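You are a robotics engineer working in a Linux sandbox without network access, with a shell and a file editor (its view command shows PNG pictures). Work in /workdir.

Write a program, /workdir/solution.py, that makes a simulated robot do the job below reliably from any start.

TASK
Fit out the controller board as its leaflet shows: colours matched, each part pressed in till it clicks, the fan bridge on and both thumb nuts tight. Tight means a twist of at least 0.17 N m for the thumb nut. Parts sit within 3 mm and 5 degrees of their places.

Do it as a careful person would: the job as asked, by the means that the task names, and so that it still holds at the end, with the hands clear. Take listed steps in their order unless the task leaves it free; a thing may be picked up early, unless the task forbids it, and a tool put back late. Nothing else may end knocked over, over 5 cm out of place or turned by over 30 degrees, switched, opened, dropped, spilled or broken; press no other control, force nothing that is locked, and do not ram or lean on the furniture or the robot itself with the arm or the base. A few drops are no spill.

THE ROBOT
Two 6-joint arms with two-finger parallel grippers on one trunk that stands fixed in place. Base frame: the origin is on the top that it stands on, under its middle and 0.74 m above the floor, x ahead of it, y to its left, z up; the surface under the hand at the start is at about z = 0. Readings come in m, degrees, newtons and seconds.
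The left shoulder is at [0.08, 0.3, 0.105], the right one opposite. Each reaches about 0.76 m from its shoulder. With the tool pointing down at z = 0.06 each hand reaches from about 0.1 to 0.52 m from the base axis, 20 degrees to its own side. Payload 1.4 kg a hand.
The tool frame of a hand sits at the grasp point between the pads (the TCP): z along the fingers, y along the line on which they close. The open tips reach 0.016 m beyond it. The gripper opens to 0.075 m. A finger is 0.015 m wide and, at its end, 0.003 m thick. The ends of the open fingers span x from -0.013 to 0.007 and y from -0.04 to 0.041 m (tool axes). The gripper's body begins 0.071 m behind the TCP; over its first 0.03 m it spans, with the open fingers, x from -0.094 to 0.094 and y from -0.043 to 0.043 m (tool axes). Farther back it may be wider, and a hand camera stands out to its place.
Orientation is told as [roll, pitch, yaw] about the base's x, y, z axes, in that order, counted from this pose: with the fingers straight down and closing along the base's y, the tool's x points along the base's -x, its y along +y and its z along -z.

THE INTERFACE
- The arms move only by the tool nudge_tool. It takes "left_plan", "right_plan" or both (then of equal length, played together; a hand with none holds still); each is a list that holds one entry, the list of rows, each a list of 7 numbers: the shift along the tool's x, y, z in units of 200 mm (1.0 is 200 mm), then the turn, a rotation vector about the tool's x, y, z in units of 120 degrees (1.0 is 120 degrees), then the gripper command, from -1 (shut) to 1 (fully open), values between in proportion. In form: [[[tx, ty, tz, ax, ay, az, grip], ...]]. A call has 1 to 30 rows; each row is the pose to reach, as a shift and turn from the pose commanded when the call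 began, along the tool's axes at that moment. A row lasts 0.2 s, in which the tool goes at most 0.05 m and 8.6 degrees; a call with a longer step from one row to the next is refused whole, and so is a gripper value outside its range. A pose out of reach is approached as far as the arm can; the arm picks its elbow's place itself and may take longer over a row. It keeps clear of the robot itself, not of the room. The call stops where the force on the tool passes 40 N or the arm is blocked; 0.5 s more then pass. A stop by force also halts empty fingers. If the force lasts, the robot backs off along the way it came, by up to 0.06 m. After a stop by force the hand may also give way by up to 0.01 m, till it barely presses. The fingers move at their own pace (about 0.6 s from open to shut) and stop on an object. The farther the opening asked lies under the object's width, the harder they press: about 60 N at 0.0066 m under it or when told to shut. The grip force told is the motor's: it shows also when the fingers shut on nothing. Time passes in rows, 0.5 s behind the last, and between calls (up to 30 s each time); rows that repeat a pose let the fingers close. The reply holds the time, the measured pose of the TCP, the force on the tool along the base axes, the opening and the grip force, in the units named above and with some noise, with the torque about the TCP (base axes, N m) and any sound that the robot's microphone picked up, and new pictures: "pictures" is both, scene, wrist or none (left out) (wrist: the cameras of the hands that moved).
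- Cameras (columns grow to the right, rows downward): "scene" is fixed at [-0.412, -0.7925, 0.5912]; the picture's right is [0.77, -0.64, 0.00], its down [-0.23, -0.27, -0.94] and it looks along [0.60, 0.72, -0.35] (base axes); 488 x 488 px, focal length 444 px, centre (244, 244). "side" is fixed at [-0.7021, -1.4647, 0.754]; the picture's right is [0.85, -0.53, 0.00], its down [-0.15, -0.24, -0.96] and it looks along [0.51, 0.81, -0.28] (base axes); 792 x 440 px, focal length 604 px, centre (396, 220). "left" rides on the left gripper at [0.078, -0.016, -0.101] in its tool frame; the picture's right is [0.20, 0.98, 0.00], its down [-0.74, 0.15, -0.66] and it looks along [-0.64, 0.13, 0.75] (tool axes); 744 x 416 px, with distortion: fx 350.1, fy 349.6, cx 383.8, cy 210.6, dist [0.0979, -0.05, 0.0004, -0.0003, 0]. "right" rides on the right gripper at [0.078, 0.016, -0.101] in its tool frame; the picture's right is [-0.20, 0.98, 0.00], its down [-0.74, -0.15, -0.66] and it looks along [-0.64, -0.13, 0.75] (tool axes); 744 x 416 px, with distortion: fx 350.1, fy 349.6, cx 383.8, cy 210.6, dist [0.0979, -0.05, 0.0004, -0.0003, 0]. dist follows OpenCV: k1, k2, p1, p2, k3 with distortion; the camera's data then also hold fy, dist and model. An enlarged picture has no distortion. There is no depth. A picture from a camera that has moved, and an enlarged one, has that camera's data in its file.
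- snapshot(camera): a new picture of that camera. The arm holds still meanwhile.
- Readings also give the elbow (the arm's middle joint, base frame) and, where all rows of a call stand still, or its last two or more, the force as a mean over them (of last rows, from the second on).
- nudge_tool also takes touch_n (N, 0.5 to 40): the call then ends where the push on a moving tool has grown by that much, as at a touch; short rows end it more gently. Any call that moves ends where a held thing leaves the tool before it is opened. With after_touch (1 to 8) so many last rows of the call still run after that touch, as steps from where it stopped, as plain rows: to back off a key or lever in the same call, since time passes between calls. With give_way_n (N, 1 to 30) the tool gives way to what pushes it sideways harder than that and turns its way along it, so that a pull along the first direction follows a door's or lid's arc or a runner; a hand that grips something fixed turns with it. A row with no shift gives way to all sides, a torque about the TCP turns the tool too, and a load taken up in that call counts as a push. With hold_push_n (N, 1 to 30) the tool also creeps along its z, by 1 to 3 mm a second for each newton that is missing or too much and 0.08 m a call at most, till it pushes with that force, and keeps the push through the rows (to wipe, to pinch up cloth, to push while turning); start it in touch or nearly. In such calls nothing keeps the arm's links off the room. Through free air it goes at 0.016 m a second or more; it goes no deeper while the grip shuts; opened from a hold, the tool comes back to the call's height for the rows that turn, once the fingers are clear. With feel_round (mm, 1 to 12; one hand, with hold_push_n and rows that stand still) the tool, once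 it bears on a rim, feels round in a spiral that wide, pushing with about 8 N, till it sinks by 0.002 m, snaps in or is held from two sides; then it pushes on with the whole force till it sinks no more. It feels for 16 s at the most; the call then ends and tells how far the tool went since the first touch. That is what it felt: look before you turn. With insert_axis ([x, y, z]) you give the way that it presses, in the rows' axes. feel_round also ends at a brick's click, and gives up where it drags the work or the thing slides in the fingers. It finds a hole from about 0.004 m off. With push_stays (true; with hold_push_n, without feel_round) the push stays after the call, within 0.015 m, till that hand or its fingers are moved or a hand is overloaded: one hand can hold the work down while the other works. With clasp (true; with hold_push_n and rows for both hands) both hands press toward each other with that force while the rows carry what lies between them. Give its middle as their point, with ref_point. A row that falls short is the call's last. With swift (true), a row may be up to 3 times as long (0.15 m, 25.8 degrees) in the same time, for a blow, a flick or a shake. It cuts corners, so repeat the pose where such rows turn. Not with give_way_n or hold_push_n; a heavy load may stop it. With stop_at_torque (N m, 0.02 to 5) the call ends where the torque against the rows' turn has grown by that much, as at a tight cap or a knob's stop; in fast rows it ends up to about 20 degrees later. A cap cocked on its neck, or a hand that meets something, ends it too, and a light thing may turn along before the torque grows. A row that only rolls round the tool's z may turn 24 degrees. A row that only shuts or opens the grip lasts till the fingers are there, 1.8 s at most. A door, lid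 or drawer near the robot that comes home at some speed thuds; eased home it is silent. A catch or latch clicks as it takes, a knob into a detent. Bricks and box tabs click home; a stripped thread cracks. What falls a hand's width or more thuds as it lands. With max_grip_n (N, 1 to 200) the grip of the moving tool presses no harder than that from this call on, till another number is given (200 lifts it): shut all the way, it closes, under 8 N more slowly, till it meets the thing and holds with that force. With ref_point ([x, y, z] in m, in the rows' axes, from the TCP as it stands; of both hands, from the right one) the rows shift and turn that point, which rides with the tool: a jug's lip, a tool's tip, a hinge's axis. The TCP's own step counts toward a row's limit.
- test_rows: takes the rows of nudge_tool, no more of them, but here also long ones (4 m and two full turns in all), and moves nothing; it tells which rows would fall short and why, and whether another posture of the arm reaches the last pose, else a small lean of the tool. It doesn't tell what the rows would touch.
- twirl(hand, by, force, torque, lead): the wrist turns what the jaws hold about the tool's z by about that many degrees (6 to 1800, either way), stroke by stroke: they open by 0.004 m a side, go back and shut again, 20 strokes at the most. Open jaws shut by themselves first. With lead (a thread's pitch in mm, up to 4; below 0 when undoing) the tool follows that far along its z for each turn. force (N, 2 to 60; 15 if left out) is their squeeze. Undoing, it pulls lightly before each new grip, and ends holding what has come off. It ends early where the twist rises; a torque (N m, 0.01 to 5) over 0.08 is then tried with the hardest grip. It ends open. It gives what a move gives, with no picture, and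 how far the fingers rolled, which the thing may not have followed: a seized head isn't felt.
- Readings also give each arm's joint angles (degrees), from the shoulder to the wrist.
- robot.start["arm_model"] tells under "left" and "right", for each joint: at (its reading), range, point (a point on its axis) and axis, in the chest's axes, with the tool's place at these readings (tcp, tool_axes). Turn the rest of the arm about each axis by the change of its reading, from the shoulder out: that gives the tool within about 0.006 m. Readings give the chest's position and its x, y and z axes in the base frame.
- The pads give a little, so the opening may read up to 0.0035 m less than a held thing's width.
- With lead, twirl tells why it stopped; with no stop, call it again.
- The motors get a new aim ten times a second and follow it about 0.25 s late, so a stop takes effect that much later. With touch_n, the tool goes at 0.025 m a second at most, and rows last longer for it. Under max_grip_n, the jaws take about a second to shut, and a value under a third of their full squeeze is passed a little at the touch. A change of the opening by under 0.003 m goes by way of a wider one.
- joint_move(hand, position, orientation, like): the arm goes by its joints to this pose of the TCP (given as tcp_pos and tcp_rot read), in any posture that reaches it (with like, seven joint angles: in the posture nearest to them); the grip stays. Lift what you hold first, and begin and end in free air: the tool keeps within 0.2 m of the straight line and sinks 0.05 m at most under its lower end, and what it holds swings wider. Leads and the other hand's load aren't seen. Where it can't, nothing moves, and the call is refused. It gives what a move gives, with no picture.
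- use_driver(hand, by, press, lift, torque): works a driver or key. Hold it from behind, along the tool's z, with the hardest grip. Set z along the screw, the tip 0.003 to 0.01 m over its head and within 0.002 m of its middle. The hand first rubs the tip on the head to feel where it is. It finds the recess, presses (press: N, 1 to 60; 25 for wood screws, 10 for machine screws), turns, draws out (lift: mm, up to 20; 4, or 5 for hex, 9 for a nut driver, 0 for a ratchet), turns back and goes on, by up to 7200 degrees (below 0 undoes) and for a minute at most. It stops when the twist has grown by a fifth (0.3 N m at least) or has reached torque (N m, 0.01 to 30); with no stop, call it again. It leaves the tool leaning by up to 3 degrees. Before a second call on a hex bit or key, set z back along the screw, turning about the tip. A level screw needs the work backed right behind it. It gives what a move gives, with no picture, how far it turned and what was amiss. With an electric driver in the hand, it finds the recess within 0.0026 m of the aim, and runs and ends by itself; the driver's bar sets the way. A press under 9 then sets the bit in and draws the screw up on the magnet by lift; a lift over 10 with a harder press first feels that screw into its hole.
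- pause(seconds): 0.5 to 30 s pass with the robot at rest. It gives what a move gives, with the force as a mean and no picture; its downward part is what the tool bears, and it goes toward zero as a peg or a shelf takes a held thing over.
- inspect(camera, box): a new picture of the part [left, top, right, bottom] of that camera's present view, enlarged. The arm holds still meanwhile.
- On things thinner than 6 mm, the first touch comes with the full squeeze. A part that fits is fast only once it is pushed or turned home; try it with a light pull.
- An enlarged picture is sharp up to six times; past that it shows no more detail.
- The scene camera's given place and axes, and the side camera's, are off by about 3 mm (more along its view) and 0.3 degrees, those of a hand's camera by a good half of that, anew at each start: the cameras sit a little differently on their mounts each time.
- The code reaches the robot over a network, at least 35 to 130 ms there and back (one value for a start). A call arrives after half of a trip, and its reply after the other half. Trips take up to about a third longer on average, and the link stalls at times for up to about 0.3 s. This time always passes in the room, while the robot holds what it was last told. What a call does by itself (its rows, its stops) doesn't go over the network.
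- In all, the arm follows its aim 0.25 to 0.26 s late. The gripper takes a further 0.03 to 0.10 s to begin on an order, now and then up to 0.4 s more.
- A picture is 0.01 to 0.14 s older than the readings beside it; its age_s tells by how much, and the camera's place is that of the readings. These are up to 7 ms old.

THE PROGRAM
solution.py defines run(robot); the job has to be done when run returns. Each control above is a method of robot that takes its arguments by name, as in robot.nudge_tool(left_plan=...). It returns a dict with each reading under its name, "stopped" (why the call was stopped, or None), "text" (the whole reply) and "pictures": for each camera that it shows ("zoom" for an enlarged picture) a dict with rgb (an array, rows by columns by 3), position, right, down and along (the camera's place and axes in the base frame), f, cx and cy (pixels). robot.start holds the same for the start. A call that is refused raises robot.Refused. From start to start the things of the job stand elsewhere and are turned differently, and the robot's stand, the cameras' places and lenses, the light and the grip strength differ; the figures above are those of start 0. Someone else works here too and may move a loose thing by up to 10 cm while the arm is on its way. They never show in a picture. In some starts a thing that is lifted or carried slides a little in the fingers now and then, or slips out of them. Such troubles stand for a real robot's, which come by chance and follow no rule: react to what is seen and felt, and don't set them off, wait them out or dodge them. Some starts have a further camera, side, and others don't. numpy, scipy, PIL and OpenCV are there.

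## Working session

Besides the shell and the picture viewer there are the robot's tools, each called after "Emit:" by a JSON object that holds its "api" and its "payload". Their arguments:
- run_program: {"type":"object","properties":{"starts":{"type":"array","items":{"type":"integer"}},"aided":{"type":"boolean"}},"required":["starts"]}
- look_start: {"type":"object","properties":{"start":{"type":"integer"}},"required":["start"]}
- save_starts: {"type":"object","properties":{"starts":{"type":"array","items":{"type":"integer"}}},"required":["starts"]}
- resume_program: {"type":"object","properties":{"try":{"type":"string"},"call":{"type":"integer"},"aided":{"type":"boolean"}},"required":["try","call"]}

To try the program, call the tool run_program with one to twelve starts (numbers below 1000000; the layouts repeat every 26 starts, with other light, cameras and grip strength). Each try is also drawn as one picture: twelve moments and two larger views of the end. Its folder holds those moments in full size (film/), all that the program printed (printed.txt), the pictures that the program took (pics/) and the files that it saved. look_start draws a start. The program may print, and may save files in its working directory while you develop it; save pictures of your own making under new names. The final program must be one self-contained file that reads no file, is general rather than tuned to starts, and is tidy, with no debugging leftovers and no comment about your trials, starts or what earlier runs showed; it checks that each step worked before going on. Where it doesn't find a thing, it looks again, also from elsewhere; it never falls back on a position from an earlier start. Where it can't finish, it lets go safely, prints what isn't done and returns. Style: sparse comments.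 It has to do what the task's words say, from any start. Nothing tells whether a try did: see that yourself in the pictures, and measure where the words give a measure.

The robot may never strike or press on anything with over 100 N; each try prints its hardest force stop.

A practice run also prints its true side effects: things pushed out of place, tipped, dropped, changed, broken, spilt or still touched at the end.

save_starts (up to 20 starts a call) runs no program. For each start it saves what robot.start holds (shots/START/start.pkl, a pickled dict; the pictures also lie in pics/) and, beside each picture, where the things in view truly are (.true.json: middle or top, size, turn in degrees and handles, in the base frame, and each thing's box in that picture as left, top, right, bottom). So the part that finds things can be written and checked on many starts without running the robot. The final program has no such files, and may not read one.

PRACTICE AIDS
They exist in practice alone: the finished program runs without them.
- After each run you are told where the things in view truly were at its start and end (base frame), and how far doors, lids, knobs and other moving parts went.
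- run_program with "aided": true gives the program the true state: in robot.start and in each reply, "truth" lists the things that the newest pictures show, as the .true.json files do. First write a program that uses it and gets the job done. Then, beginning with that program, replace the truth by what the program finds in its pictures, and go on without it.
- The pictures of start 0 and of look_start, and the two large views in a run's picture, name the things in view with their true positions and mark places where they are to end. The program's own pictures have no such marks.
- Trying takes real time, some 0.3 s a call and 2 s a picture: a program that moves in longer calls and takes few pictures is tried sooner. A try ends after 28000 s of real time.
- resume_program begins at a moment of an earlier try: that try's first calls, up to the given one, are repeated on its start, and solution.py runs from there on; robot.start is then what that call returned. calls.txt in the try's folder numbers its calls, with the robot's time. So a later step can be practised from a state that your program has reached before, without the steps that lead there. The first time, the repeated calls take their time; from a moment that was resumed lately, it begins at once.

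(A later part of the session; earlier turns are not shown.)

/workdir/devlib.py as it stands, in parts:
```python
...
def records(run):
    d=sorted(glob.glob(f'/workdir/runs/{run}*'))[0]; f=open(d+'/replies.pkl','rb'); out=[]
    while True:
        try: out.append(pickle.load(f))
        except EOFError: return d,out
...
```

```bash
cd /workdir; cat src/i_plan.py; cat dev.py; cat build.py; cat opt.py; cat off.py
```

```text
# ---------------------------------------------------------------- planning grasps and ways

HOVER = 0.025
SLACK = 0.010
REGRASP = 3.0
PAD = np.array([[x, 0, z] for z in np.arange(15.25, 0, -1.5) for x in np.arange(5.5, -5 - 0.82 * (15 - z), -1.5)]) * MM
TIPS = np.array([[7, 0, 16], [-5, 0, 16], [-18, 0, 0]]) * MM
Grasp = namedtuple("Grasp", "tool width cost lean")
Move = namedtuple("Move", "arm grasp source target final cost")


def hand_points():
    """Points on the gripper: each with the finger that it follows, and whether it lies near the tips."""
    rows = [np.c_[points, np.full(len(points), side), np.full(len(points), fine)]
            for side in FINGERS for fine, points in ((1, Shape(finger_pieces(side, FINGER_ENDS)).skin(3.5)),
                                                     (0, Shape(finger_pieces(side, FINGER_ROOTS)).skin(11)))]
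    rows += [np.pad(shape.skin(15), ((0, 0), (0, 2))) for shape in (PALM, CAMERA_CASE)]
    rows = np.float32(np.vstack(rows))
    rows[:, 2] += (rows[:, 2] > 0.014) * 0.0014
    return rows[:, :3], rows[:, 3], rows[:, 4] > 0


HAND, HAND_SIDES, HAND_FINE = hand_points()


def hand_at(tools, openings):
    spread = np.float32(np.multiply.outer(openings / 2 * np.ones(len(tools)), HAND_SIDES))
    tools = np.float32(tools)
    return HAND @ tools[:, :3, :3].transpose(0, 2, 1) + tools[:, None, :3, 3] + spread[..., None] * tools[:, None, :3, 1]


@functools.cache
def grasps(kind, tipped):
    """The ways to hold a kind, as tool poses in its frame; tipped adds those from its sides."""
    found = []
    leans = range(-180, 180, 10) if tipped else range(-40, 31, 10)
    steps = np.array(list(itertools.product(np.arange(-15, 15.1, 1), np.arange(-15, 15.1, 0.5)))) * MM
    for (width, depth, low, high, x), axis, sign, lean in itertools.product(kind.grips, (0, 1), (1, -1), leans):
        closing, across = sign * np.eye(3)[axis], np.eye(3)[1 - axis]
        along = rot(closing * lean * DEG) @ -Z
        turn = np.c_[cross(closing, along), closing, along]
        middle, half = np.array([x, 0, (low + high) / 2]), np.array([width, depth, high - low]) / 2
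        floors = [(rest[2], 1.5 * MM if index else low) for index, rest in enumerate(kind.rests if tipped else kind.rests[:1])
                  if rest[2, :3] @ along < -0.55 and abs(rest[2, :3] @ closing) < 0.2]
        if not floors:
            continue
        origins = middle - turn @ PAD.mean(0) + steps @ [across, Z]
        pads = origins[:, None] + PAD @ turn.T - middle
        touching = (np.abs(pads) <= half).all(2)
        area = touching.sum(1) * 1.5 ** 2
        aside = np.abs((touching * (pads @ across)).sum(1)) / np.maximum(touching.sum(1), 1)
        room = np.min([((origins[:, None] + TIPS @ turn.T) @ row[:3]).min(1) + row[3] - least for row, least in floors], 0)
        costs = np.abs(area - 130) / 130 + np.maximum(60 - area, 0) / 15 + aside / (4 * MM)
        for lift in (0, 2.5 * MM):
            allowed = np.flatnonzero((room >= lift - 1e-6) & (area > 35))
            if len(allowed):
                best = allowed[costs[allowed].argmin()]
                found.append(Grasp(frame(turn, origins[best]), 2 * half[axis], costs[best] + 40 * lift, lean))
    return found


def body_clearance(arm, joints, points):
    """How far the points stay from the arm's own column and upper arm, the mast and the other arm."""
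    def from_line(start, end):
        along = (end - start)[:, None]
        offsets = points - start[:, None]
        share = np.clip((offsets * along).sum(2) / (along ** 2).sum(2), 0, 1)
        return np.linalg.norm(offsets - share[..., None] * along, axis=2).min(1)

    base, shoulder, elbow = np.moveaxis(apply(arm.stand, links(joints)[0][:, :3]), 1, 0)
    return np.min([from_line(base, shoulder), from_line(shoulder, elbow), from_line(0 * base + MAST, 0 * base + MAST + Z) - 0.015,
                   from_line(base * [1, -1, 1], base * [1, -1, 1] + Z) - 0.06], 0)


class Ground:
    """The heights of everything on the table, widened by several margins."""

    def __init__(self, clutter, bodies):
        known = body_heights(bodies)
        sure, most = np.maximum(known, np.minimum(clutter, 0.015 + clutter / 2)), np.maximum(known, clutter)
        self.sure = np.array([sure, widened(sure, 1), widened(sure, 3)])
        self.most = np.array([widened(most, 3), widened(most, 6)])

    def costs(self, arm, tools, openings, hover=HOVER):
        """What speaks against each tool pose, come to from above; infinite where it is out of reach."""
        shape, tools = tools.shape[:-2], tools.reshape(-1, 4, 4)
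        openings, costs = np.broadcast_to(openings, shape).ravel(), np.full(len(tools), np.inf)
        steep = np.flatnonzero(tools[:, 2, 2] < -0.5)
        joints = arm.joints_for(np.array([tools[steep], shifted(tools[steep], Z * hover)]))
        margins = np.minimum(joints - JOINT_RANGE[0], JOINT_RANGE[1] - joints).min(0)
        margins[:, 2] = np.minimum(margins[:, 2], (joints[..., 2].min(0) - 16 * DEG) / 2)
        margins = margins.min(1)
        usable = np.flatnonzero(margins > 3 * DEG)
        for batch in np.array_split(usable, len(usable) // 500 + 1) if len(usable) else ():
            points = hand_at(tools[steep[batch]], openings[steep[batch]])
            cells, heights, coarse = map_cells(points), points[..., 2], np.int8(~HAND_FINE)
            hit, graze, near = (np.maximum(depth, 0).max(1) / MM for depth in (
                self.sure[(coarse, *cells)] - heights, self.sure[(coarse + 1, *cells)] - heights + 0.5 * MM,
                self.most[(coarse, *cells)] - heights + 5 * MM * coarse))
            crowding = np.maximum(0.07 - body_clearance(arm, joints[0, batch], points[:, ~HAND_FINE][:, ::5]), 0) / 0.01
            costs[steep[batch]] = (
                np.minimum(hit, 2) * 4 + np.minimum(hit, 30) * 0.5 + np.minimum(graze, 6) * 0.5 + np.minimum(near, 25) * 0.05
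                + crowding ** 2 + np.maximum(1 - margins[batch] / (12 * DEG), 0) + 2 * (1 + tools[steep[batch], 2, 2])
                + np.where((heights.min(1) < 0.5 * MM) | (crowding > 4), np.inf, 0))
        return costs.reshape(shape)

    def clearings(self, kind, rests, start, end, count):
        """Free places to set a part down on its way, the handiest first, with the cost of each."""
        spots = level_grid(np.array([0.1, -0.52, 0]), 0.04, (11, 27)).reshape(-1, 3)
        turned = np.array([frame(rot(Z * yaw * DEG)) @ rest for rest in rests for yaw in range(0, 360, 30)])
        turned = shifted(turned, -(turned @ np.r_[kind.shape.centre, 1])[:, :3] * [1, 1, 0])
        poses = np.concatenate([shifted(turned, spot) for spot in spots])
        points = kind.shape.skin(12) @ poses[:, :3, :3].transpose(0, 2, 1) + poses[:, None, :3, 3]
        poses = poses[self.most[(1, *map_cells(points))].max(1) == 0]
        detours = sum(np.linalg.norm(poses[:, :2, 3] - pose[:2, 3], axis=1) for pose in (start, end))
        best = np.argsort(detours)[:count]
        return poses[best], 2 * (detours[best] - detours.min(initial=9))

    def plan(self, arms, kind, pose, goal, banned=(), direct=False):
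        """The first move of the cheapest way to bring a part to its goal, by way of the table if need be."""
        options = grasps(kind, not upright(pose))
        tools, widths, own, leans = (np.array(column) for column in zip(*options))

        def sites(poses):
            return np.vstack([self.costs(arm, poses @ tools[:, None], widths[:, None] + SLACK) for arm in arms])

        sources, goals = pose @ kind.turns, goal @ kind.turns
        picks, puts = sites(sources), sites(goals)
        picks[[(arm, grasp.lean, *grasp.tool[:3, 1].round()) in banned for arm in arms for grasp in options]] = np.inf
        own, leans = np.tile(own, len(arms)), np.tile(leans, len(arms))
        ends = puts.min(1) + np.where((kind is NUT) & (leans != 0), np.inf, (np.minimum(leans, 0) / 30) ** 2)
        targets, final = goals[puts.argmin(1)], np.ones(len(own), bool)
        rest = ends
        if not direct and (picks.min(1) + own + ends).min() > REGRASP + 2:
            places, detours = self.clearings(kind, kind.rests[:1] if upright(pose) else kind.rests, pose, goal, 900)
            if len(places):
                stops = sites(places)
                onward = ends
                for _ in range(3):
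                    via = stops + (stops + (own + onward)[:, None]).min(0) + detours + REGRASP
                    onward = np.minimum(ends, via.min(1))
                final, rest = ends <= onward, onward
                targets = np.where(final[:, None, None], targets, places[via.argmin(1)])
        totals = picks.min(1) + own + rest
        best = totals.argmin()
        return Move(arms[best // len(options)], options[best % len(options)], sources[picks[best].argmin()],
                    targets[best], final[best], totals[best])

    def route(self, arm, start, end, opening, load):
        """Joint angles that lead from start to end, lifted over what is in the way."""
        def along(stations):
            return np.vstack([np.linspace(a, b, int(np.abs(b - a).max() / (5 * DEG)) + 2) for a, b in zip(stations, stations[1:])])

        path = along([start, end])
        room = body_clearance(arm, path, hand_at(arm.pose_at(path), opening)[:, ~HAND_FINE][:, ::5])
        if room.min() < min(0.07, room[0] - 0.003, room[-1] - 0.003):
            path = along([start, *(np.r_[joints[0], UNFOLDED, joints[5]] for joints in (start, end)), end])
        lifts = np.arange(0, 0.125, 0.015)
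        raised = arm.joints_for(np.array([shifted(arm.pose_at(path), Z * lift) for lift in lifts]))
        raised = np.clip(raised, JOINT_RANGE[0] + [1, 1, 20, 1, 1, 1] * np.array(DEG), JOINT_RANGE[1] - DEG)
        raised[0] = path
        tools = arm.pose_at(raised.reshape(-1, 6))
        points = np.hstack([hand_at(tools, opening)[:, ::2], load @ tools[:, :3, :3].transpose(0, 2, 1) + tools[:, None, :3, 3]])
        room = (points[..., 2] - self.most[(1, *map_cells(points))]).min(1).reshape(len(lifts), -1)
        levels = ndimage.maximum_filter1d(np.minimum(room, 0.012).argmax(0), 5)
        rise, sink = raised[1:levels[0] + 1, 0], raised[levels[-1]::-1, -1]
        return [*rise, *rise[-1:], *raised[levels, np.arange(len(path))][1:], *sink]

    def outlooks(self, arm, point, distances):
        """Joint angles from which the camera sees the point clear of the fingers, with their costs."""
        turns = [rot(Z * yaw * DEG) @ DOWN @ rot(Y * lean * DEG) for yaw in range(0, 360, 20) for lean in range(-50, 31, 10)]
        tools = np.array([frame(turn, point - turn @ [0.01, 0, distance]) for turn in turns for distance in distances])
        costs = self.costs(arm, shifted(tools, -0.02 * Z), WIDE_OPEN)
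        order = np.argsort(costs)[:np.count_nonzero(costs < 3)]
        return arm.joints_for(tools[order]), costs[order]
import sys,pickle,time,os
sys.path.insert(0,'/workdir')
from dv import draw
from devlib import Recorder
LOG=None; ROBOT=[None]; NP=[0]; T0=time.time()
def dev(*a):
    global LOG
    if LOG is None: LOG=open('log.txt','w')
    np.set_printoptions(precision=1,suppress=True,linewidth=200)
    r=ROBOT[0]; print(f'[{r.n} {r.t:.0f}s {time.time()-T0:.0f}]' if r else '',*[np.round(x,4) if isinstance(x,float) else x for x in a],file=LOG,flush=True)
def dev_show(view,fits,tag):
    NP[0]+=1; cv2.imwrite(f'fit{NP[0]:03d}_{tag}.jpg',draw(view,fits,1.3)); return NP[0]
def dev_calibration(job):
    C=job.calibration
    e=np.array([step_between(C.board,sh.camera()@r)/POSE_UNITS for sh,(r,w) in C.sightings.items()])
    dev('calib',[C.count(a) for a in job.arms],'rms',np.sqrt((e**2).mean(0)).round(2).tolist(),'stand',(C.values*C.doubt)[3:6]/[MM,DEG,DEG],[a.offsets/DEG for a in job.arms],[a.hand[:3,3]/MM for a in job.arms],[a.mount_error/MM for a in job.arms],C.board[:2,3].round(4).tolist(),round(yaw_of(C.board)/DEG,1))
def dev_examine(shot,part,match,others):
    v=shot.view()
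    if not match: return dev('examine',dev_show(v,[],'ex'),part.kind.name,None)
    F=Fit([v],part.kind.shape,match.pose,[1e-5]*6,others,spans=(.7,))
    P=min(match.pose@part.kind.turns,key=lambda pose:np.linalg.norm(step_between(part.pose,pose)[3:]))
    dev('examine',dev_show(v,[F],'ex'),part.kind.name,round(float(match.merit),2),round(F.quality,2),step_between(part.pose,P)/POSE_UNITS)
def dev_sight(job,view,tool,held,fit,host):
    dev('sight',dev_show(view,[fit,host],'si'),round(fit.quality,2),fit.count,round(host.quality,2),host.count,'inhand',step_between(held,inv(tool)@fit.pose)/POSE_UNITS,'host',step_between(job.board,host.pose)/POSE_UNITS)
def dev_seated(job,arm,part,move,held,seat,turn):
    arm.play([arm.pushing(arm.joints,-2*Z)]*2)
    h,b=job.sight(arm,part,move,held); true=inv(arm.pose)@b@seat.pose@turn
    dev('SEATED',part.kind.name,arm.side,move.grasp.lean,round(move.grasp.width*1e3),'true-held(tool)',step_between(held,true)/POSE_UNITS,'true-now',step_between(h,true)/POSE_UNITS)
def dev_special(job,part,move,held,seat,place):
    raise SystemExit
class _P(pickle.Pickler):
    def persistent_id(s,o):
        if o is ROBOT[0]: return 'robot'
        if isinstance(o,Kind): return o.name
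class _U(pickle.Unpickler):
    def persistent_load(s,i): return ROBOT[0] if i=='robot' else {k.name:k for k in KINDS+[BOARD]}[i]
    def find_class(s,m,n): return globals()[n] if n in('Job','Arm','Shot','Part','Calibration','Shape','Piece') else super().find_class(m,n)
def _plain(o):
    return o
def checkpoint(job,i):
    C=job.calibration; name=lambda a:a.side
    d=dict(i=i,n=ROBOT[0].n,clutter=np.float16(job.clutter),working=job.working and job.working.side,first=C.first,values=C.values,
        parts=[(p.kind.name,p.pose,p.merit,p.fitted) for p in job.parts],fitted=FITTED[:],
        arms=[dict(gains=a.gains,mount_error=a.mount_error,opening=a.opening,aim=a.aim,reply={k:v for k,v in a.reply.items() if k!='pictures'},shot=(dict(a.first_shot.picture),a.first_shot.mount)) for a in job.arms])
    for a in d['arms']: a['shot'][0]['rgb']=None
    pickle.dump(d,open(f'ck{i:02d}.pkl','wb')); dev('CHECKPOINT',i,'call',ROBOT[0].n)
FITTED=[]
_mark=Job.mark_fitted
def _mark2(s,part,pose): FITTED.append((part.kind.name,pose)); _mark(s,part,pose)
Job.mark_fitted=_mark2
def restore(robot,f):
    d=pickle.load(open(f,'rb')); K={k.name:k for k in KINDS}; robot.n=d['n']
    pics={}
    for side,a in zip(('left','right'),d['arms']): pics[side]=dict(a['shot'][0],rgb=np.zeros((416,744,3),np.uint8))
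    robot.start=dict(d['arms'][0]['reply'],pictures=pics); job=Job(robot)
    for arm,a in zip(job.arms,d['arms']):
        arm.read(a['reply']); arm.gains,arm.mount_error,arm.opening,arm.aim=a['gains'],a['mount_error'],a['opening'],a['aim']; arm.first_shot.mount=a['shot'][1]
        if d['working']==arm.side: job.working=arm
    job.calibration=C=Calibration(job.arms,d['first']); C.values=d['values']; C._adopt(C.values); job.clutter=np.float32(d['clutter'])
    for n,P,m,f in d['parts']: p=Part(Match(K[n],P,None,0,m)); p.fitted=f; job.parts.append(p)
    FITTED[:]=d['fitted']
    job.assembly=Shape(BOARD.shape.pieces+[piece.placed(P) for n,P in FITTED for piece in K[n].shape.pieces],2.0)
    return job,d['i']
RESUME=None; ONLY=None
def run(robot):
    ROBOT[0]=robot=Recorder(robot); seats=[s for step in STEPS for s in step]
    if RESUME: job,i0=restore(robot,'/workdir/runs/'+RESUME)
    else: job=Job(robot); job.prepare(); i0=0
    for i in (range(i0,len(seats)) if ONLY is None else ONLY):
        checkpoint(job,i)
        if not job.fill(seats[i]): print('Not fitted:',seats[i].kind.name); dev('NOT FITTED')
    checkpoint(job,(ONLY[-1] if ONLY else len(seats)-1)+1)
    job.park(); dev('END')
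import glob,sys
args=sys.argv[1:]; final=args[:1]==['final']
s=''.join(open(f).read() for f in sorted(glob.glob('/workdir/src/*.py')))
if final: s=''.join(l for l in s.splitlines(True) if not l.rstrip().endswith('#dev'))
else: s+=''.join('\n\n'+open('/workdir/'+f).read() for f in args)
open('/workdir/solution.py','w').write(s); print(s.count('\n'),'lines')
ONLY=[0,1,4,8,12,13,15]
"""offline loading of recorded surveys"""
from dv import *
from devlib import *
def survey(g,run):
    R=Replayer(run); arms={h:g['Arm'](R,h) for h in('left','right')}; shots=[]
    for rec in R.L:
        if rec[1] in('snapshot','inspect'):
            o=R._load(rec); a=arms[rec[2]['camera']]
            shots.append(g['Shot'](a,list(o['pictures'].values())[0]))
        elif 'left_tcp_rot' in rec[3]:
            for a in arms.values(): a.read(rec[3])
    return list(arms.values()),shots
STARTS=(0,1,2,5,8,11,14,15,19,23)
def runname(s): return f'013_start{s}'
def calibrated(g,s):
    arms,shots=survey(g,runname(s)); B,A=pickle.load(open('/workdir/v/cal13.pkl','rb'))[s]
    for a,x in zip(arms,A): a.gains,a.mount_error,a.stand,a.offsets,a.hand=x
    return arms,shots,B
```

```bash
cd /workdir; cat runs/015_start2/log.txt; cat devlib.py; cat dv.py; cat t8.py; cat t6.py; cat truth.py; ls runs/015_start2
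```

```text
[66 105s 90] calib [6, 5] rms [0.5, 1.04, 1.22, 0.23, 0.16, 0.11] stand [-3.   0.1 -0.6] [array([-0.2,  0.2,  0.6,  1.5,  1.4,  0.2]), array([-0.1,  0.5,  0.1,  3.5,  2.4,  3.4])] [array([0.5, 0.5, 0.1]), array([0.2, 0.1, 0. ])] [array([ 0.1, -1.4, -0.5]), array([-0.5, -0.9, -0.8])] [0.3091, -0.1043] -90.5
[66 105s 164] stock [('yellow fuse', 0.64, 1.0), ('terminal block', 0.52, 1.0), ('terminal block', 0.47, 1.0)] 20
[66 105s 164] CHECKPOINT 0 call 66
[66 105s 165] plan red driver module right lean 0 w 0.033 final True cost 0.3
[68 136s 174] TROUBLE red driver module Halted('out of reach')
[72 141s 176] plan red driver module right lean -10 w 0.033 final True cost 0.5
[77 160s 185] examine 1 red driver module 0.87 0.85 [ 0.1  1.6 -0.1  0.   0.   0.3]
[79 165s 188] picked [-0.5 -0.9 -0.6 -0.1  0.1 -0.2] gap 0.0322 w 0.033
[82 173s 194] sight 2 0.78 357 0.78 294 inhand [-0.5  0.4  0.4  0.1 -0.3 -0.2] host [ 0.2  0.4  0.5  0.1  0.1 -0.1]
[83 179s 197] entered [ 0.4  1.   2.3  0.3 -0.1 -0. ] [1.1, 0.2, 0.6]
[84 180s 198]   press 6 -4.1 [-0.5, 0.4, 3.7] ['heard: snap']
[86 181s 199] sight 3 0.78 315 0.74 273 inhand [ 0.1 -0.   0.4 -0.   0.  -0. ] host [-0.   0.5  0.   0.1  0.1 -0.1]
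[86 181s 199] SEATED red driver module right -10 33 true-held(tool) [ 1.2  0.3 -1.1  0.   0.4  0. ] true-now [ 1.1  0.4 -1.5  0.   0.4  0. ]
[89 184s 202] CHECKPOINT 1 call 89
[89 184s 203] plan blue driver module right lean 0 w 0.023 final True cost 0.3
[92 194s 208] examine 4 blue driver module 0.99 0.9 [ 0.9  1.1  0.3  0.   0.  -0.3]
[94 199s 210] picked [-0.3 -0.8 -1.4 -0.1  0.1 -0. ] gap 0.0219 w 0.023
[97 206s 216] sight 5 0.74 326 0.92 834 inhand [ 0.  -0.1 -0.6 -0.   0.4  0.1] host [ 0.1  0.1  0.2  0.1  0.1 -0. ]
[98 212s 220] entered [ 0.4  0.5  2.8  0.1 -0.3  0. ] [0.4, 0.8, 1.8]
[99 213s 221]   press 6 -4.3 [-1.8, -1.7, 3.1] ['heard: snap']
[101 214s 222] sight 6 0.74 316 0.91 757 inhand [ 0.2  0.  -0.2  0.   0.4  0.1] host [ 0.2  0.4 -0.2  0.   0.1  0.1]
[101 214s 222] SEATED blue driver module right 0 23 true-held(tool) [ 0.6  0.2 -0.8  0.   0.3  0. ] true-now [ 0.4  0.1 -0.6 -0.  -0.1 -0. ]
[104 218s 225] CHECKPOINT 4 call 104
[104 218s 226] plan red heat sink left lean -10 w 0.014 final True cost 0.3
[109 230s 232] examine 7 red heat sink 1.02 0.91 [ 0.6 -1.1 -0.3  0.  -0.  -2. ]
[111 234s 234] picked [ 0.6  0.2 -0.8 -0.1 -0.   0.2] gap 0.013 w 0.014
[114 241s 239] sight 8 0.68 156 0.85 613 inhand [-1.3 -1.   0.4 -0.2 -0.5 -0.2] host [-0.  -0.3  1.  -0.2  0.1 -0. ]
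[115 246s 243] entered [-0.1  0.1  2.6 -0.  -0.  -0.1] [1.5, -2.4, 2.6]
[116 247s 244]   press 6 -4.1 [-2.5, 3.5, 2.9] ['heard: snap']
[118 248s 245] sight 9 0.62 130 0.84 572 inhand [ 0.1 -0.1  0.2 -0.  -0.2 -0. ] host [-0.9 -0.3  0.6 -0.2  0.2 -0.2]
[118 248s 245] SEATED red heat sink left -10 14 true-held(tool) [ 1.  -0.5 -0.7 -0.1  0.4 -0.1] true-now [ 0.9 -0.4 -0.9 -0.1  0.6 -0. ]
[121 252s 248] CHECKPOINT 8 call 121
[123 255s 250] examine 10 terminal block 0.95 0.86 [-1.1 -0.9 -0.3  0.   0.  -0.1]
[123 255s 251] plan terminal block right lean 10 w 0.023 final True cost 0.1
[129 278s 262] examine 11 terminal block 0.93 0.85 [ 0.6  3.2  0.1 -0.  -0.  -0. ]
[131 283s 264] picked [-0.4 -0.3 -0.6 -0.1 -0.   0.2] gap 0.022 w 0.023
[136 298s 275] sight 12 0.84 340 0.78 509 inhand [ 1.2 -0.3 -0.3 -0.1 -0.1  0.1] host [-1.1 -0.4  0.4  0.   0.1 -0.1]
[137 304s 279] entered [ 0.3  0.7  3.4  0.1 -0.4  0. ] [1.3, 0.5, 1.5]
[138 305s 279]   press 6 -4.1 [1.0, 1.9, 5.4] ['heard: snap']
[140 306s 281] sight 13 0.82 317 0.8 454 inhand [ 0.2  0.1 -0.   0.   0.   0.1] host [-0.  -0.2 -0.3 -0.   0.  -0.1]
[140 306s 281] SEATED terminal block right 10 23 true-held(tool) [-0.1  0.1  0.6 -0.2  0.5  0. ] true-now [-0.3 -0.1  0.6 -0.2  0.5 -0.1]
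[143 310s 283] CHECKPOINT 12 call 143
[143 310s 284] plan relay left lean -10 w 0.026 final True cost 0.6
[148 321s 290] examine 14 relay 0.99 0.94 [-0.2 -1.7 -0.7 -0.  -0.   1.5]
[150 327s 292] picked [ 0.1  0.6 -1.2  0.   0.1  0. ] gap 0.0249 w 0.026
[154 335s 299] sight 15 0.76 171 0.89 1187 inhand [-0.3 -0.   0.1  0.1  1.1  0.1] host [ 0.5 -0.1  0.4 -0.1 -0.2 -0. ]
[155 341s 303] entered [ 0.2 -0.3  4.6 -0.1 -0.2  0. ] [2.0, -3.7, 3.9]
[156 342s 303]   press 6 -0.8 [2.0, -2.4, 6.6] []
[157 343s 304]   press 10 -1.9 [-0.1, 0.5, 9.2] []
[158 344s 305]   press 14 -3.8 [0.3, -0.5, 12.4] []
[159 345s 305]   press 18 -5.2 [-3.0, 2.9, 13.9] []
[160 346s 306]   press 22 -9.2 [0.3, 1.3, 18.9] ['heard: snap']
[162 347s 308] sight 16 0.84 162 0.89 1046 inhand [ 0.7  0.  -0.3  0.   0.2 -0.1] host [-0.6 -0.4 -0.2 -0.  -0.1 -0.1]
[162 347s 308] SEATED relay left -10 26 true-held(tool) [ 1.  -0.1 -1.3  0.3  0.   0.1] true-now [ 0.3 -0.1 -1.   0.2 -0.2  0.2]
[165 351s 310] CHECKPOINT 13 call 165
[165 351s 311] plan processor module left lean 0 w 0.022 final True cost 0.6
[168 360s 316] examine 17 processor module 0.89 0.84 [-0.9 -0.3  0.4 -0.   0.   0.2]
[170 365s 318] picked [-0.1  0.5 -0.4  0.   0.1  0.1] gap 0.0209 w 0.022
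[173 371s 324] sight 18 0.71 253 0.79 1094 inhand [-0.1 -0.9 -0.1 -0.3 -0.8 -0. ] host [-0.4  0.7  0.4  0.   0.1  0. ]
[174 377s 327] entered [ 1.  -0.8 -0.3  0.  -0.1  0.1] [1.0, -0.4, 1.1]
[175 378s 328]   press 6 -1.1 [-3.7, 5.2, 3.7] []
[176 379s 328]   press 10 -1.7 [0.1, 0.4, 8.8] []
[177 380s 329]   press 14 -2.0 [-0.3, 1.3, 11.9] []
[178 381s 330]   press 18 -2.8 [-0.9, 1.5, 16.6] []
[179 382s 331]   press 22 -3.4 [-3.4, 2.5, 19.7] []
[180 383s 331]   press 26 -4.1 [-0.2, -0.5, 24.8] []
[181 384s 332]   press 30 -4.9 [-1.9, 3.3, 27.6] []
[183 385s 334] sight 19 0.68 241 0.75 957 inhand [-0.3 -0.2 -0.6 -0.1 -1.2  0.1] host [-0.4  1.5  0.9  0.1  0.2  0.1]
[184 391s 338] entered [ 0.6 -1.4 -0.3 -0.1  0.2 -0.3] [4.3, -6.2, 3.5]
[185 392s 339]   press 6 -0.8 [0.3, 0.3, 5.3] []
[186 393s 340]   press 10 -1.6 [-1.0, 0.9, 8.5] []
[187 394s 341]   press 14 -2.4 [0.8, -2.2, 14.5] []
[188 395s 341]   press 18 -2.9 [-0.1, 1.1, 16.1] []
[189 396s 342]   press 22 -3.3 [-2.6, 2.8, 19.4] []
[190 397s 343]   press 26 -4.0 [0.0, 0.3, 24.0] []
[191 398s 344]   press 30 -5.0 [-2.1, 1.9, 26.6] []
[193 399s 346] sight 20 0.68 244 0.75 961 inhand [ 0.1 -0.1 -0.4 -0.1 -0.4  0. ] host [-0.9  1.1  1.3  0.1  0.1  0. ]
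[194 405s 350] entered [ 0.4 -1.  -0.4  0.1  0.4 -0.2] [4.3, -6.7, 3.1]
[195 406s 351]   press 6 -0.7 [0.3, 0.5, 5.3] []
[196 407s 351]   press 10 -1.4 [-0.9, 0.3, 9.7] []
[197 408s 352]   press 14 -2.3 [0.0, -1.4, 12.9] []
[198 409s 353]   press 18 -2.6 [-1.8, 1.4, 15.5] []
[199 410s 353]   press 22 -3.4 [1.0, -0.7, 21.0] []
[200 411s 354]   press 26 -3.8 [0.2, -0.3, 24.0] []
[201 412s 355]   press 30 -4.5 [-2.2, 2.5, 27.2] []
[203 414s 357] sight 21 0.71 250 0.76 972 inhand [ 0.4  0.1 -0.3 -0.  -0.1  0. ] host [-1.1  1.2  1.   0.1  0.1 -0.1]
[204 419s 361] entered [ 0.9 -0.3  0.1  0.  -0.   0. ] [1.2, -0.8, 0.5]
[205 420s 361]   press 6 -0.8 [1.2, -1.8, 7.2] []
[206 421s 362]   press 10 -1.6 [-2.3, 3.6, 8.9] []
[207 422s 362]   press 14 -2.2 [1.3, -2.1, 14.9] []
[208 423s 363]   press 18 -2.7 [-0.8, 1.4, 16.1] []
[209 424s 364]   press 22 -3.5 [0.8, -1.6, 20.9] []
[210 425s 364]   press 26 -3.9 [-1.5, 0.5, 23.0] []
[211 426s 365]   press 30 -5.4 [-1.2, 1.0, 26.7] []
[212 428s 366] TROUBLE processor module Failed('it does not click in')
[215 431s 368] plan processor module right lean 0 w 0.022 final True cost 0.5
[220 444s 377] examine 22 processor module None
[267 527s 530] stock [('terminal block', 0.52, 1.0)] 19
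[267 527s 530] TROUBLE processor module Failed('it is not where it was')
[309 614s 652] stock [('yellow fuse', 0.58, 1.0)] 19
[351 702s 759] stock [('yellow fuse', 0.65, 1.0)] 19
[393 789s 888] stock [('terminal block', 0.6, 1.0)] 19
[435 876s 1023] stock [('yellow fuse', 0.61, 1.0)] 19
[477 963s 1164] stock [('yellow fuse', 0.61, 1.0), ('terminal block', 0.54, 1.0)] 19
[477 963s 1164] NOT FITTED
[477 963s 1164] CHECKPOINT 15 call 477
[477 963s 1165] plan blue fuse right lean 0 w 0.009 final True cost 0.1
[480 1002s 1185] examine 23 blue fuse 0.93 0.82 [-0.4  2.1 -2.   2.6 -0.   1.8]
[482 1006s 1188] picked [-0.6 -0.3 -1.8 -0.2  0.1  0.1] gap 0.0079 w 0.009
[485 1014s 1195] sight 24 0.72 79 0.9 858 inhand [ 0.1 -0.3 -0.3 -0.1  0.8 -0.3] host [-0.6  0.5 -0.4 -0.   0.1  0.2]
[486 1020s 1200] entered [ 0.7  0.7  4.   0.  -0.3  0.2] [1.1, 0.0, 4.9]
[487 1020s 1201]   press 6 -0.9 [0.3, -0.8, 6.1] []
[488 1022s 1201]   press 10 -2.3 [-0.9, -0.7, 8.1] []
[489 1022s 1202]   press 14 -5.2 [-0.3, -1.4, 10.3] []
[490 1024s 1204]   press 18 -7.2 [0.5, -1.0, 12.8] ['heard: snap']
[492 1024s 1206] sight 25 0.67 60 0.87 806 inhand [ 0.2 -0.1 -0.  -0.  -0.3 -0.1] host [-0.4  0.2 -0.9 -0.1  0.1  0.2]
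[492 1024s 1206] SEATED blue fuse right 0 9 true-held(tool) [ 1.9  0.2 -1.5 -0.4  0.6  0.2] true-now [ 1.7  0.2 -1.5 -0.4  0.8  0.3]
[495 1028s 1208] CHECKPOINT 16 call 495
[496 1032s 1211] END
"""dev helpers: record / replay of robot replies"""
import pickle,glob,os,cv2,numpy as np,time
class Recorder:
    def __init__(s,robot,n0=0):
        s._r=robot; s.start=robot.start; s.Refused=robot.Refused; s.f=open('replies.pkl','wb'); s.n=n0; s.t=0; s.real=0; s._dump('start',{},robot.start)
    def _dump(s,name,kw,o):
        o={k:v for k,v in dict(o).items()}
        o['pictures']={c:{k:v for k,v in p.items() if k!='rgb'} for c,p in (o.get('pictures') or {}).items()}
        pickle.dump((s.n,name,kw,o),s.f); s.f.flush()
    def __getattr__(s,name):
        def call(**kw):
            t=time.time(); s.n+=1; o=getattr(s._r,name)(**kw); s.real+=time.time()-t; s.t=o.get('t',s.t); s._dump(name,kw,o); return o
        return call
def records(run):
    d=sorted(glob.glob(f'/workdir/runs/{run}*'))[0]; f=open(d+'/replies.pkl','rb'); out=[]
    while True:
        try: out.append(pickle.load(f))
        except EOFError: return d,out
class EndOfLog(BaseException): pass
class Replayer:
    class Refused(Exception): pass
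    def __init__(s,run):
        s.d,s.L=records(run); s.i=0; s.n=0; s.t=0; s.real=0; s.files={}
        for c in('left','right','zoom'):
            F=sorted(glob.glob(f'{s.d}/pics/*_{c}.png'),key=lambda f:int(f.split('/')[-1].split('_')[0]))
            s.files.update(zip([(r[0],c) for r in s.L if c in r[3]['pictures']],F))
        s.start=s._load(s.L[0])
    def _load(s,rec):
        n,name,kw,o=rec; o=dict(o); o['pictures']={c:dict(p) for c,p in o['pictures'].items()}
        for c,p in o['pictures'].items():
            if c in('scene','side'): continue
            im=cv2.imread(s.files[n,c]); p['rgb']=im[...,::-1].copy()
        s.n=n; s.t=o.get('t',s.t); return o
    def __getattr__(s,name):
        def call(**kw):
            s.i+=1
            if s.i>=len(s.L) or s.L[s.i][1]!=name: raise EndOfLog(f'{s.i} {name}')
            return s._load(s.L[s.i])
        return call
import json,cv2,numpy as np,glob,pickle,time
np.set_printoptions(precision=2,suppress=True,linewidth=170)
def loadpic(f):
    d=json.load(open(f[:-4]+'.json')); d['rgb']=cv2.imread(f)[...,::-1].copy(); return d
def load_src(g,upto='z'):
    for f in sorted(glob.glob('/workdir/src/*.py')):
        if f.split('/')[-1][0]<=upto: exec(compile(open(f).read(),f,'exec'),g)
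def draw(view,fits,sc=2,crop=None):
    im=np.clip(view.image,0,255).astype(np.uint8)[...,::-1]
    im=cv2.resize(im,None,fx=sc,fy=sc,interpolation=cv2.INTER_CUBIC); allp=[]
    for F in fits:
        for o,(px,w) in zip(getattr(F,'outlines',[]),getattr(F,'found',[])):
            if o.view is not view: continue
            P=view.project(o.points@F.pose[:3,:3].T+F.pose[:3,3]); e=np.abs(((px-P)*o.normals).sum(1)); allp.append(P)
            for p,ww,ee in zip(P,w,e):
                c=(255,255,0) if ww>0.15 and ee<1.3 else (255,0,255) if ww>0.15 else (0,0,0)
                cv2.circle(im,tuple(int(a) for a in (p+0.5)*sc*8-4),8,c,-1,cv2.LINE_AA,3)
    if crop and allp:
        P=np.vstack(allp); c=((P.min(0)+P.max(0))/2*sc).astype(int); r=int((P.max(0)-P.min(0)).max()*sc*0.62)+8
        im=np.pad(im,((r,r),(r,r),(0,0)))[c[1]:c[1]+2*r,c[0]:c[0]+2*r]; im=cv2.resize(im,(crop,crop),interpolation=cv2.INTER_AREA)
    return im
from off import *
t=time.time(); load_src(globals(),'i'); print(time.time()-t,len(HAND),[len(k.rests) for k in KINDS])
INV=pickle.load(open('v/inv13.pkl','rb')); K={k.name:k for k in KINDS}
at=lambda u,v,z=0:frame(place=np.array([u,v,z])*MM)
for s in STARTS:
    arms,shots,B=calibrated(globals(),s); U,clutter=INV[s]; U=[[K[n],P] for n,P in U]; t=time.time()
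    seats=[(k,at(u,44)) for k,u in zip(DRIVERS,COLUMNS)]+[(k,at(u,49,17.9)) for k,u in zip(HEAT_SINKS,COLUMNS)]+[(TERMINAL,at(u,-52)) for u in COLUMNS]+[(PROCESSOR,at(-66,-8)),(RELAY,at(-4,-8))]+[(k,at(u,-8)) for k,u in zip(FUSES,FUSE_COLUMNS)]+[(BRIDGE,at(0,44,STANDOFF))]+[(NUT,at(*p,STANDOFF+2.4)) for p in STUD_PLACES]
    done=[]; txt=''
    for k,S in seats:
        c=[u for u in U if u[0] is k and not any(u is d for d in done)]
        if not c: continue
        u=min(c,key=lambda u:np.linalg.norm(u[1][:3,3]-(B@S)[:3,3])); G=Ground(clutter,[(BOARD.shape,B)]+[(ARM_FOOT,a.foot) for a in arms]+[(v[0].shape,v[1]) for v in U if v is not u])
        for i in range(4):
            m=G.plan(arms,k,u[1],B@S); txt+=f"{m.arm.side[0]}{m.grasp.lean}"+(f":{m.cost:.1f}" if i==0 else '')+(' ' if m.final else '>'); u[1]=m.target
            if m.final: break
        done.append(u); u[1]=B@S
    print(s,round(time.time()-t),txt)
from off import *
load_src(globals(),'h')
GT=pickle.load(open('v/gt13.pkl','rb')); out={}
for s in STARTS:
    arms,shots,B=calibrated(globals(),s); t=time.time(); V=[sh.view() for sh in shots]
    known=[(BOARD.shape,B)]+[(ARM_FOOT,a.foot) for a in arms]
    U=survey_parts(V,KINDS+[TERMINAL]*3+[NUT],known); bad=[]
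    for n,P,ok in GT[s]:
        if not any(u.kind.name==n and np.linalg.norm(u.middle[:2]-P[:2,3])<.008 and upright(u.pose) for u in U): bad.append(n)
    print(s,len(U),round(time.time()-t),'bad',bad,[(u.kind.name[:12],round(float(u.merit),2),round(float(u.pose[2,2]),1)) for u in U if u.merit<.62 or not upright(u.pose)],[u.middle[:2].round(2).tolist() for u in U if u.kind is NUT])
    out[s]=([(u.kind.name,u.pose) for u in U],clutter_heights(V,known+[(u.kind.shape,u.pose) for u in U]))
pickle.dump(out,open('v/inv13.pkl','wb'))
import json,glob,numpy as np
def things(s):
    out=[]
    for ss in range(s%26,200,26):
      for f in glob.glob(f'/workdir/shots/{ss}/pics/*.true.json'):
        for t in json.load(open(f))['things']:
            if not any(t['name']==u['name'] and np.linalg.norm(np.subtract(t['centre'],u['centre']))<0.008 for u in out): out.append(t)
    return out
calls.txt
ck00.pkl
ck01.pkl
ck04.pkl
ck08.pkl
ck12.pkl
ck13.pkl
ck15.pkl
ck16.pkl
film
film.png
fit001_ex.jpg
fit002_si.jpg
fit003_si.jpg
fit004_ex.jpg
fit005_si.jpg
fit006_si.jpg
fit007_ex.jpg
fit008_si.jpg
fit009_si.jpg
fit010_ex.jpg
fit011_ex.jpg
fit012_si.jpg
fit013_si.jpg
fit014_ex.jpg
fit015_si.jpg
fit016_si.jpg
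fit017_ex.jpg
fit018_si.jpg
fit019_si.jpg
fit020_si.jpg
fit021_si.jpg
fit022_ex.jpg
fit023_ex.jpg
fit024_si.jpg
fit025_si.jpg
log.txt
pics
printed.txt
replies.pkl
solution.py
```

View /workdir/start0/pics/000_scene.png

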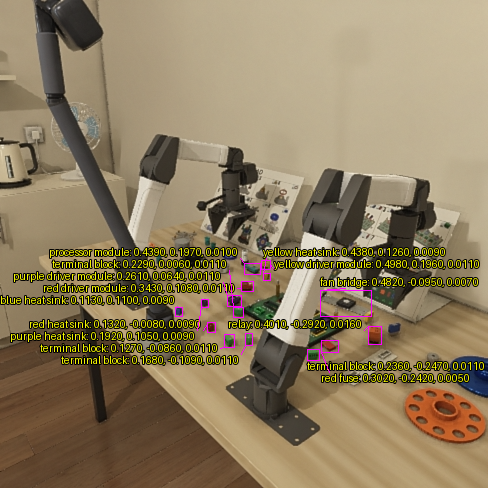

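```bash
cd /workdir; cat > q1.py <<'E'
from devlib import *
from dv import *
d,L=records('015_start2')
for n,name,kw,o in L:
    if n in (66,67,68,174,84): print(n,name,{k:(v if 'plan' not in k else len(v[0])) for k,v in kw.items()},'\n',o['text'],'\n')
print([(n,round(o['t'])) for n,name,kw,o in L if 'heard' in o.get('text','')])
print([(n,name,round(o['t'])) for n,name,kw,o in L[:70]])
E
python q1.py
```

```text
66 nudge_tool {'pictures': 'none', 'left_plan': 20} 
 t: 104.8
left_tcp_pos: [0.0649, -0.0224, 0.1885]
left_tcp_rot: [-7.6, -14.8, 1.8]
left_ft_force: [0.8, -2.5, 2.9]
left_wrist_torque: [0.03, 0.05, -0.02]
left_finger_gap: 0.0039
left_grip_force: 0.0
left_joint angles: [89.1, 5.9, 0.0, 83.0, 83.6, 104.8, 89.0]
left_elbow: [0.0607, 0.2536, 0.369]
left hand out of reach, approached as far as the arm can: row 1 (row 1: the arm would meet the robot's body; short by 0.021 m and 5.0 degrees)
right_tcp_pos: [0.2327, -0.4449, 0.2222]
right_tcp_rot: [0.4, -14.6, -40.5]
right_ft_force: [0.4, 0.1, 0.4]
right_wrist_torque: [0.03, -0.02, -0.01]
right_finger_gap: 0.0032
right_grip_force: 0.1
right_joint angles: [-40.3, -9.6, 0.0, 89.9, 85.1, 89.7, 0.2]
right_elbow: [0.0433, -0.285, 0.3649]
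left joints allow a turn about the tool's z of: [0.0, -20.0]
chest position: [-0.0, 0.0001, 0.1051]
chest axes: [[1.0, 0.0, 0.0], [0.0, 1.0, 0.0], [0.0, 0.0, 1.0]]
head pan, tilt: [-20.0, 54.5] 

67 joint_move {'hand': 'left', 'position': [0.06490000000000001, -0.02240000000000003, 0.18849999999999997], 'orientation': [-7.600000000000003, -14.799999999999995, 1.800000000000001]} 
 t: 135.6
left_tcp_pos: [0.0651, -0.0219, 0.188]
left_tcp_rot: [-7.5, -14.8, 1.9]
left_ft_force: [0.2, 1.0, -2.2]
left_wrist_torque: [0.01, 0.02, 0.0]
left_finger_gap: 0.0039
left_grip_force: 0.1
left_joint angles: [89.1, 5.8, 0.0, 83.2, 83.5, 104.8, 89.0]
left_elbow: [0.0607, 0.2536, 0.369]
right_tcp_pos: [0.2326, -0.4448, 0.2225]
right_tcp_rot: [0.4, -14.7, -40.5]
right_ft_force: [-0.3, -0.9, 0.1]
right_wrist_torque: [0.01, 0.01, -0.02]
right_finger_gap: 0.0032
right_grip_force: 0.1
right_joint angles: [-40.3, -9.7, 0.0, 89.9, 85.1, 89.7, 0.2]
right_elbow: [0.0422, -0.2833, 0.3608]
chest position: [-0.0, 0.0001, 0.1051]
chest axes: [[1.0, 0.0, 0.0], [0.0, 1.0, 0.0], [0.0, 0.0, 1.0]]
head pan, tilt: [-20.0, 54.5] 

68 nudge_tool {'pictures': 'none', 'left_plan': 20} 
 t: 136.4
left_tcp_pos: [0.065, -0.0219, 0.1881]
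left_tcp_rot: [-7.5, -14.8, 1.9]
left_ft_force: [0.3, 0.4, -0.5]
left_wrist_torque: [0.01, -0.01, -0.01]
left_finger_gap: 0.0039
left_grip_force: 0.0
left_joint angles: [89.1, 5.8, 0.0, 83.2, 83.5, 104.8, 89.0]
left_elbow: [0.0607, 0.2536, 0.369]
left hand out of reach, approached as far as the arm can: row 1 (row 1: the arm would meet the robot's body; short by 0.023 m and 5.0 degrees)
right_tcp_pos: [0.2326, -0.4448, 0.2226]
right_tcp_rot: [0.4, -14.7, -40.5]
right_ft_force: [0.1, 0.0, 0.0]
right_wrist_torque: [0.01, -0.01, -0.02]
right_finger_gap: 0.0032
right_grip_force: 0.0
right_joint angles: [-40.3, -9.7, 0.0, 89.9, 85.1, 89.7, 0.2]
right_elbow: [0.0422, -0.2833, 0.3608]
left joints allow a turn about the tool's z of: [0.0, -20.0]
chest position: [-0.0, 0.0001, 0.1051]
chest axes: [[1.0, 0.0, 0.0], [0.0, 1.0, 0.0], [0.0, 0.0, 1.0]]
head pan, tilt: [-20.0, 54.5] 

84 nudge_tool {'pictures': 'none', 'right_plan': 2} 
 t: 179.6
left_tcp_pos: [0.2317, 0.445, 0.2216]
left_tcp_rot: [0.4, -14.6, 40.1]
left_ft_force: [1.5, 0.5, 0.2]
left_wrist_torque: [0.01, 0.04, 0.03]
left_finger_gap: 0.0139
left_grip_force: 0.0
left_joint angles: [-39.9, -9.8, 0.0, 90.1, 85.1, 90.4, 0.2]
left_elbow: [0.0393, 0.2874, 0.3628]
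right_tcp_pos: [0.3643, -0.019, 0.041]
right_tcp_rot: [-1.3, -14.5, 93.2]
right_ft_force: [-0.5, 0.4, 3.7]
right_wrist_torque: [-0.15, 0.0, 0.0]
right_finger_gap: 0.0322
right_grip_force: 59.3
right_joint angles: [43.2, 29.7, 0.0, 85.2, 54.7, 79.8, -49.0]
right_elbow: [0.17, -0.1937, 0.3335]
right joints allow a turn about the tool's z of: [170.0, -70.0]
chest position: [-0.0, 0.0001, 0.1051]
chest axes: [[1.0, 0.0, 0.0001], [0.0, 1.0, 0.0], [-0.0001, 0.0, 1.0]]
head pan, tilt: [-20.0, 54.5]
heard: snap 

174 nudge_tool {'pictures': 'none', 'left_plan': 23} 
 t: 377.0
left_tcp_pos: [0.3123, -0.0435, 0.042]
left_tcp_rot: [1.5, -0.5, -90.0]
left_ft_force: [1.0, -0.4, 1.1]
left_wrist_torque: [-0.22, -0.1, -0.01]
left_finger_gap: 0.0209
left_grip_force: 59.0
left_joint angles: [57.3, 44.5, 0.0, 61.8, 72.5, 91.0, -32.7]
left_elbow: [0.1698, 0.1274, 0.2942]
right_tcp_pos: [0.2345, -0.4444, 0.2218]
right_tcp_rot: [0.0, -15.1, -39.9]
right_ft_force: [0.7, -0.4, 0.4]
right_wrist_torque: [-0.01, -0.03, -0.03]
right_finger_gap: 0.0299
right_grip_force: 0.0
right_joint angles: [-39.6, -9.8, 0.0, 90.2, 84.5, 90.1, 0.3]
right_elbow: [0.0402, -0.2852, 0.3683]
left joints allow a turn about the tool's z of: [80.0, -150.0]
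chest position: [-0.0, 0.0001, 0.1051]
chest axes: [[1.0, 0.0, 0.0], [0.0, 1.0, 0.0], [0.0, 0.0, 1.0]]
head pan, tilt: [-20.0, 54.5]
heard: snap 

[(84, 180), (99, 213), (116, 247), (138, 305), (160, 346), (174, 377), (490, 1024)]Traceback (most recent call last):
  File "/workdir/q1.py", line 7, in <module>
    print([(n,name,round(o['t'])) for n,name,kw,o in L[:70]])
                         ~^^^^^
KeyError: 't'
```

```bash
cd /workdir; cat > q1.py <<'E'
from devlib import *
from dv import *
import sys
d,L=records(sys.argv[1]); a,b=map(int,sys.argv[2:4])
for n,name,kw,o in L[a:b]:
    side=kw.get('hand') or kw.get('camera') or ('left' if 'left_plan' in kw else 'right')
    rows=len(kw[side+'_plan'][0]) if side+'_plan' in kw else ''
    ex=[l[:150] for l in o['text'].split('\n') if 'reach' in l or 'heard' in l or 'stop' in l]
    print(n,name[:8],side[0],rows,o.get('t',''),o.get(side+'_tcp_pos',''),[round(x) for x in np.delete(o[side+'_joint angles'],2)] if side+'_joint angles' in o else '',o.get(side+'_finger_gap',''),*ex)
E
python q1.py 015_start2 34 78
```

```text
34 snapshot r     
35 nudge_to r 16 46.3 [0.2008, -0.1038, 0.185] [56, 0, 90, 85, 91, -3] 0.0032
36 nudge_to r 16 50.1 [0.2291, -0.0364, 0.2495] [32, 0, 90, 85, 53, 93] 0.0032
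37 nudge_to r 2 51.1 [0.2382, -0.0357, 0.2553] [30, 0, 90, 85, 50, 100] 0.0032
38 snapshot r     
39 nudge_to r 5 52.8 [0.3463, -0.1603, 0.2552] [0, 0, 90, 85, 50, 100] 0.0032
40 snapshot r     
41 nudge_to r 5 54.5 [0.3791, -0.3215, 0.2547] [-30, 0, 90, 85, 50, 100] 0.0032
42 snapshot r     
43 nudge_to r 5 56.2 [0.3265, -0.4795, 0.2542] [-60, 1, 90, 85, 50, 100] 0.0032
44 snapshot r     
45 nudge_to r 15 59.9 [0.2387, -0.4412, 0.2193] [-42, -9, 90, 85, 87, 6] 0.0032
46 nudge_to r 1 60.7 [0.2334, -0.4446, 0.2213] [-40, -10, 90, 85, 90, 0] 0.0032
47 nudge_to l 12 83.7 [0.4018, 0.1844, 0.1833] [8, 16, 75, 80, 79, 60] 0.0039
48 nudge_to l 10 86.2 [0.3473, -0.0554, 0.1347] [39, 34, 63, 77, 71, 100] 0.0039
49 snapshot l     
50 nudge_to l 16 90.2 [0.1668, -0.1121, 0.1501] [89, 31, 66, 81, 140, 89] 0.0039
51 snapshot l     
52 nudge_to l 20 92.7 [0.0674, -0.0237, 0.1895] [89, 6, 83, 84, 105, 89] 0.0039 left hand out of reach, approached as far as the arm can: row 8 (row 8: the arm would meet the robot's body; short by 0.005 m and 1.0 degrees)
53 joint_mo l  93.6 [0.067, -0.0235, 0.189] [89, 6, 83, 84, 105, 89] 0.0039
54 nudge_to l 24 94.4 [0.0659, -0.023, 0.189] [89, 6, 83, 84, 105, 89] 0.0039 left hand out of reach, approached as far as the arm can: row 1 (row 1: the arm would meet the robot's body; short by 0.014 m and 3.0 degrees)
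55 joint_mo l  95.3 [0.066, -0.023, 0.1889] [89, 6, 83, 84, 105, 89] 0.0039
56 nudge_to l 26 96.2 [0.0652, -0.0229, 0.189] [89, 6, 83, 84, 105, 89] 0.0039 left hand out of reach, approached as far as the arm can: row 1 (row 1: the arm would meet the robot's body; short by 0.021 m and 5.0 degrees)
57 joint_mo l  97.1 [0.0655, -0.0228, 0.1889] [89, 6, 83, 84, 105, 89] 0.0039
58 nudge_to l 20 97.9 [0.0651, -0.0227, 0.1889] [89, 6, 83, 84, 105, 89] 0.0039 left hand out of reach, approached as far as the arm can: row 1 (row 1: the arm would meet the robot's body; short by 0.021 m and 5.0 degrees)
59 joint_mo l  98.8 [0.0654, -0.0227, 0.1889] [89, 6, 83, 84, 105, 89] 0.0039
60 nudge_to l 20 99.7 [0.0654, -0.0227, 0.1889] [89, 6, 83, 84, 105, 89] 0.0039 left hand out of reach, approached as far as the arm can: row 1 (row 1: the arm would meet the robot's body; short by 0.022 m and 5.0 degrees)
61 joint_mo l  100.5 [0.0656, -0.0227, 0.1889] [89, 6, 83, 84, 105, 89] 0.0039
62 nudge_to l 20 101.4 [0.0649, -0.0225, 0.1888] [89, 6, 83, 84, 105, 89] 0.0039 left hand out of reach, approached as far as the arm can: row 1 (row 1: the arm would meet the robot's body; short by 0.021 m and 5.0 degrees)
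63 joint_mo l  102.3 [0.0653, -0.0226, 0.1887] [89, 6, 83, 84, 105, 89] 0.0039
64 nudge_to l 20 103.1 [0.0653, -0.0226, 0.1887] [89, 6, 83, 84, 105, 89] 0.0039 left hand out of reach, approached as far as the arm can: row 1 (row 1: the arm would meet the robot's body; short by 0.022 m and 5.0 degrees)
65 joint_mo l  104.0 [0.0655, -0.0225, 0.1887] [89, 6, 83, 84, 105, 89] 0.0039
66 nudge_to l 20 104.8 [0.0649, -0.0224, 0.1885] [89, 6, 83, 84, 105, 89] 0.0039 left hand out of reach, approached as far as the arm can: row 1 (row 1: the arm would meet the robot's body; short by 0.021 m and 5.0 degrees)
67 joint_mo l  135.6 [0.0651, -0.0219, 0.188] [89, 6, 83, 84, 105, 89] 0.0039
68 nudge_to l 20 136.4 [0.065, -0.0219, 0.1881] [89, 6, 83, 84, 105, 89] 0.0039 left hand out of reach, approached as far as the arm can: row 1 (row 1: the arm would meet the robot's body; short by 0.023 m and 5.0 degrees)
69 joint_mo l  137.2 [0.065, -0.0219, 0.1877] [89, 6, 83, 84, 105, 89] 0.0039
70 nudge_to l 1 138.0 [0.065, -0.0219, 0.1877] [89, 6, 83, 84, 105, 89] 0.0039
71 nudge_to l 3 139.4 [0.065, -0.0219, 0.1877] [89, 6, 83, 84, 105, 89] 0.0139
72 nudge_to l 3 140.6 [0.0656, -0.029, 0.2139] [89, 7, 76, 87, 105, 89] 0.0139
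73 nudge_to l 16 144.7 [0.3119, 0.2492, 0.2209] [10, -3, 84, 86, 96, 34] 0.0139
74 nudge_to l 12 147.7 [0.2322, 0.4453, 0.2223] [-40, -10, 90, 85, 90, 0] 0.0139
75 nudge_to r 27 153.8 [0.3283, -0.1842, 0.1325] [26, 2, 100, 69, 83, -54] 0.0431
76 nudge_to r 28 160.0 [0.1615, 0.0137, 0.0562] [73, 10, 108, 58, 77, -93] 0.0431
77 inspect r     
```

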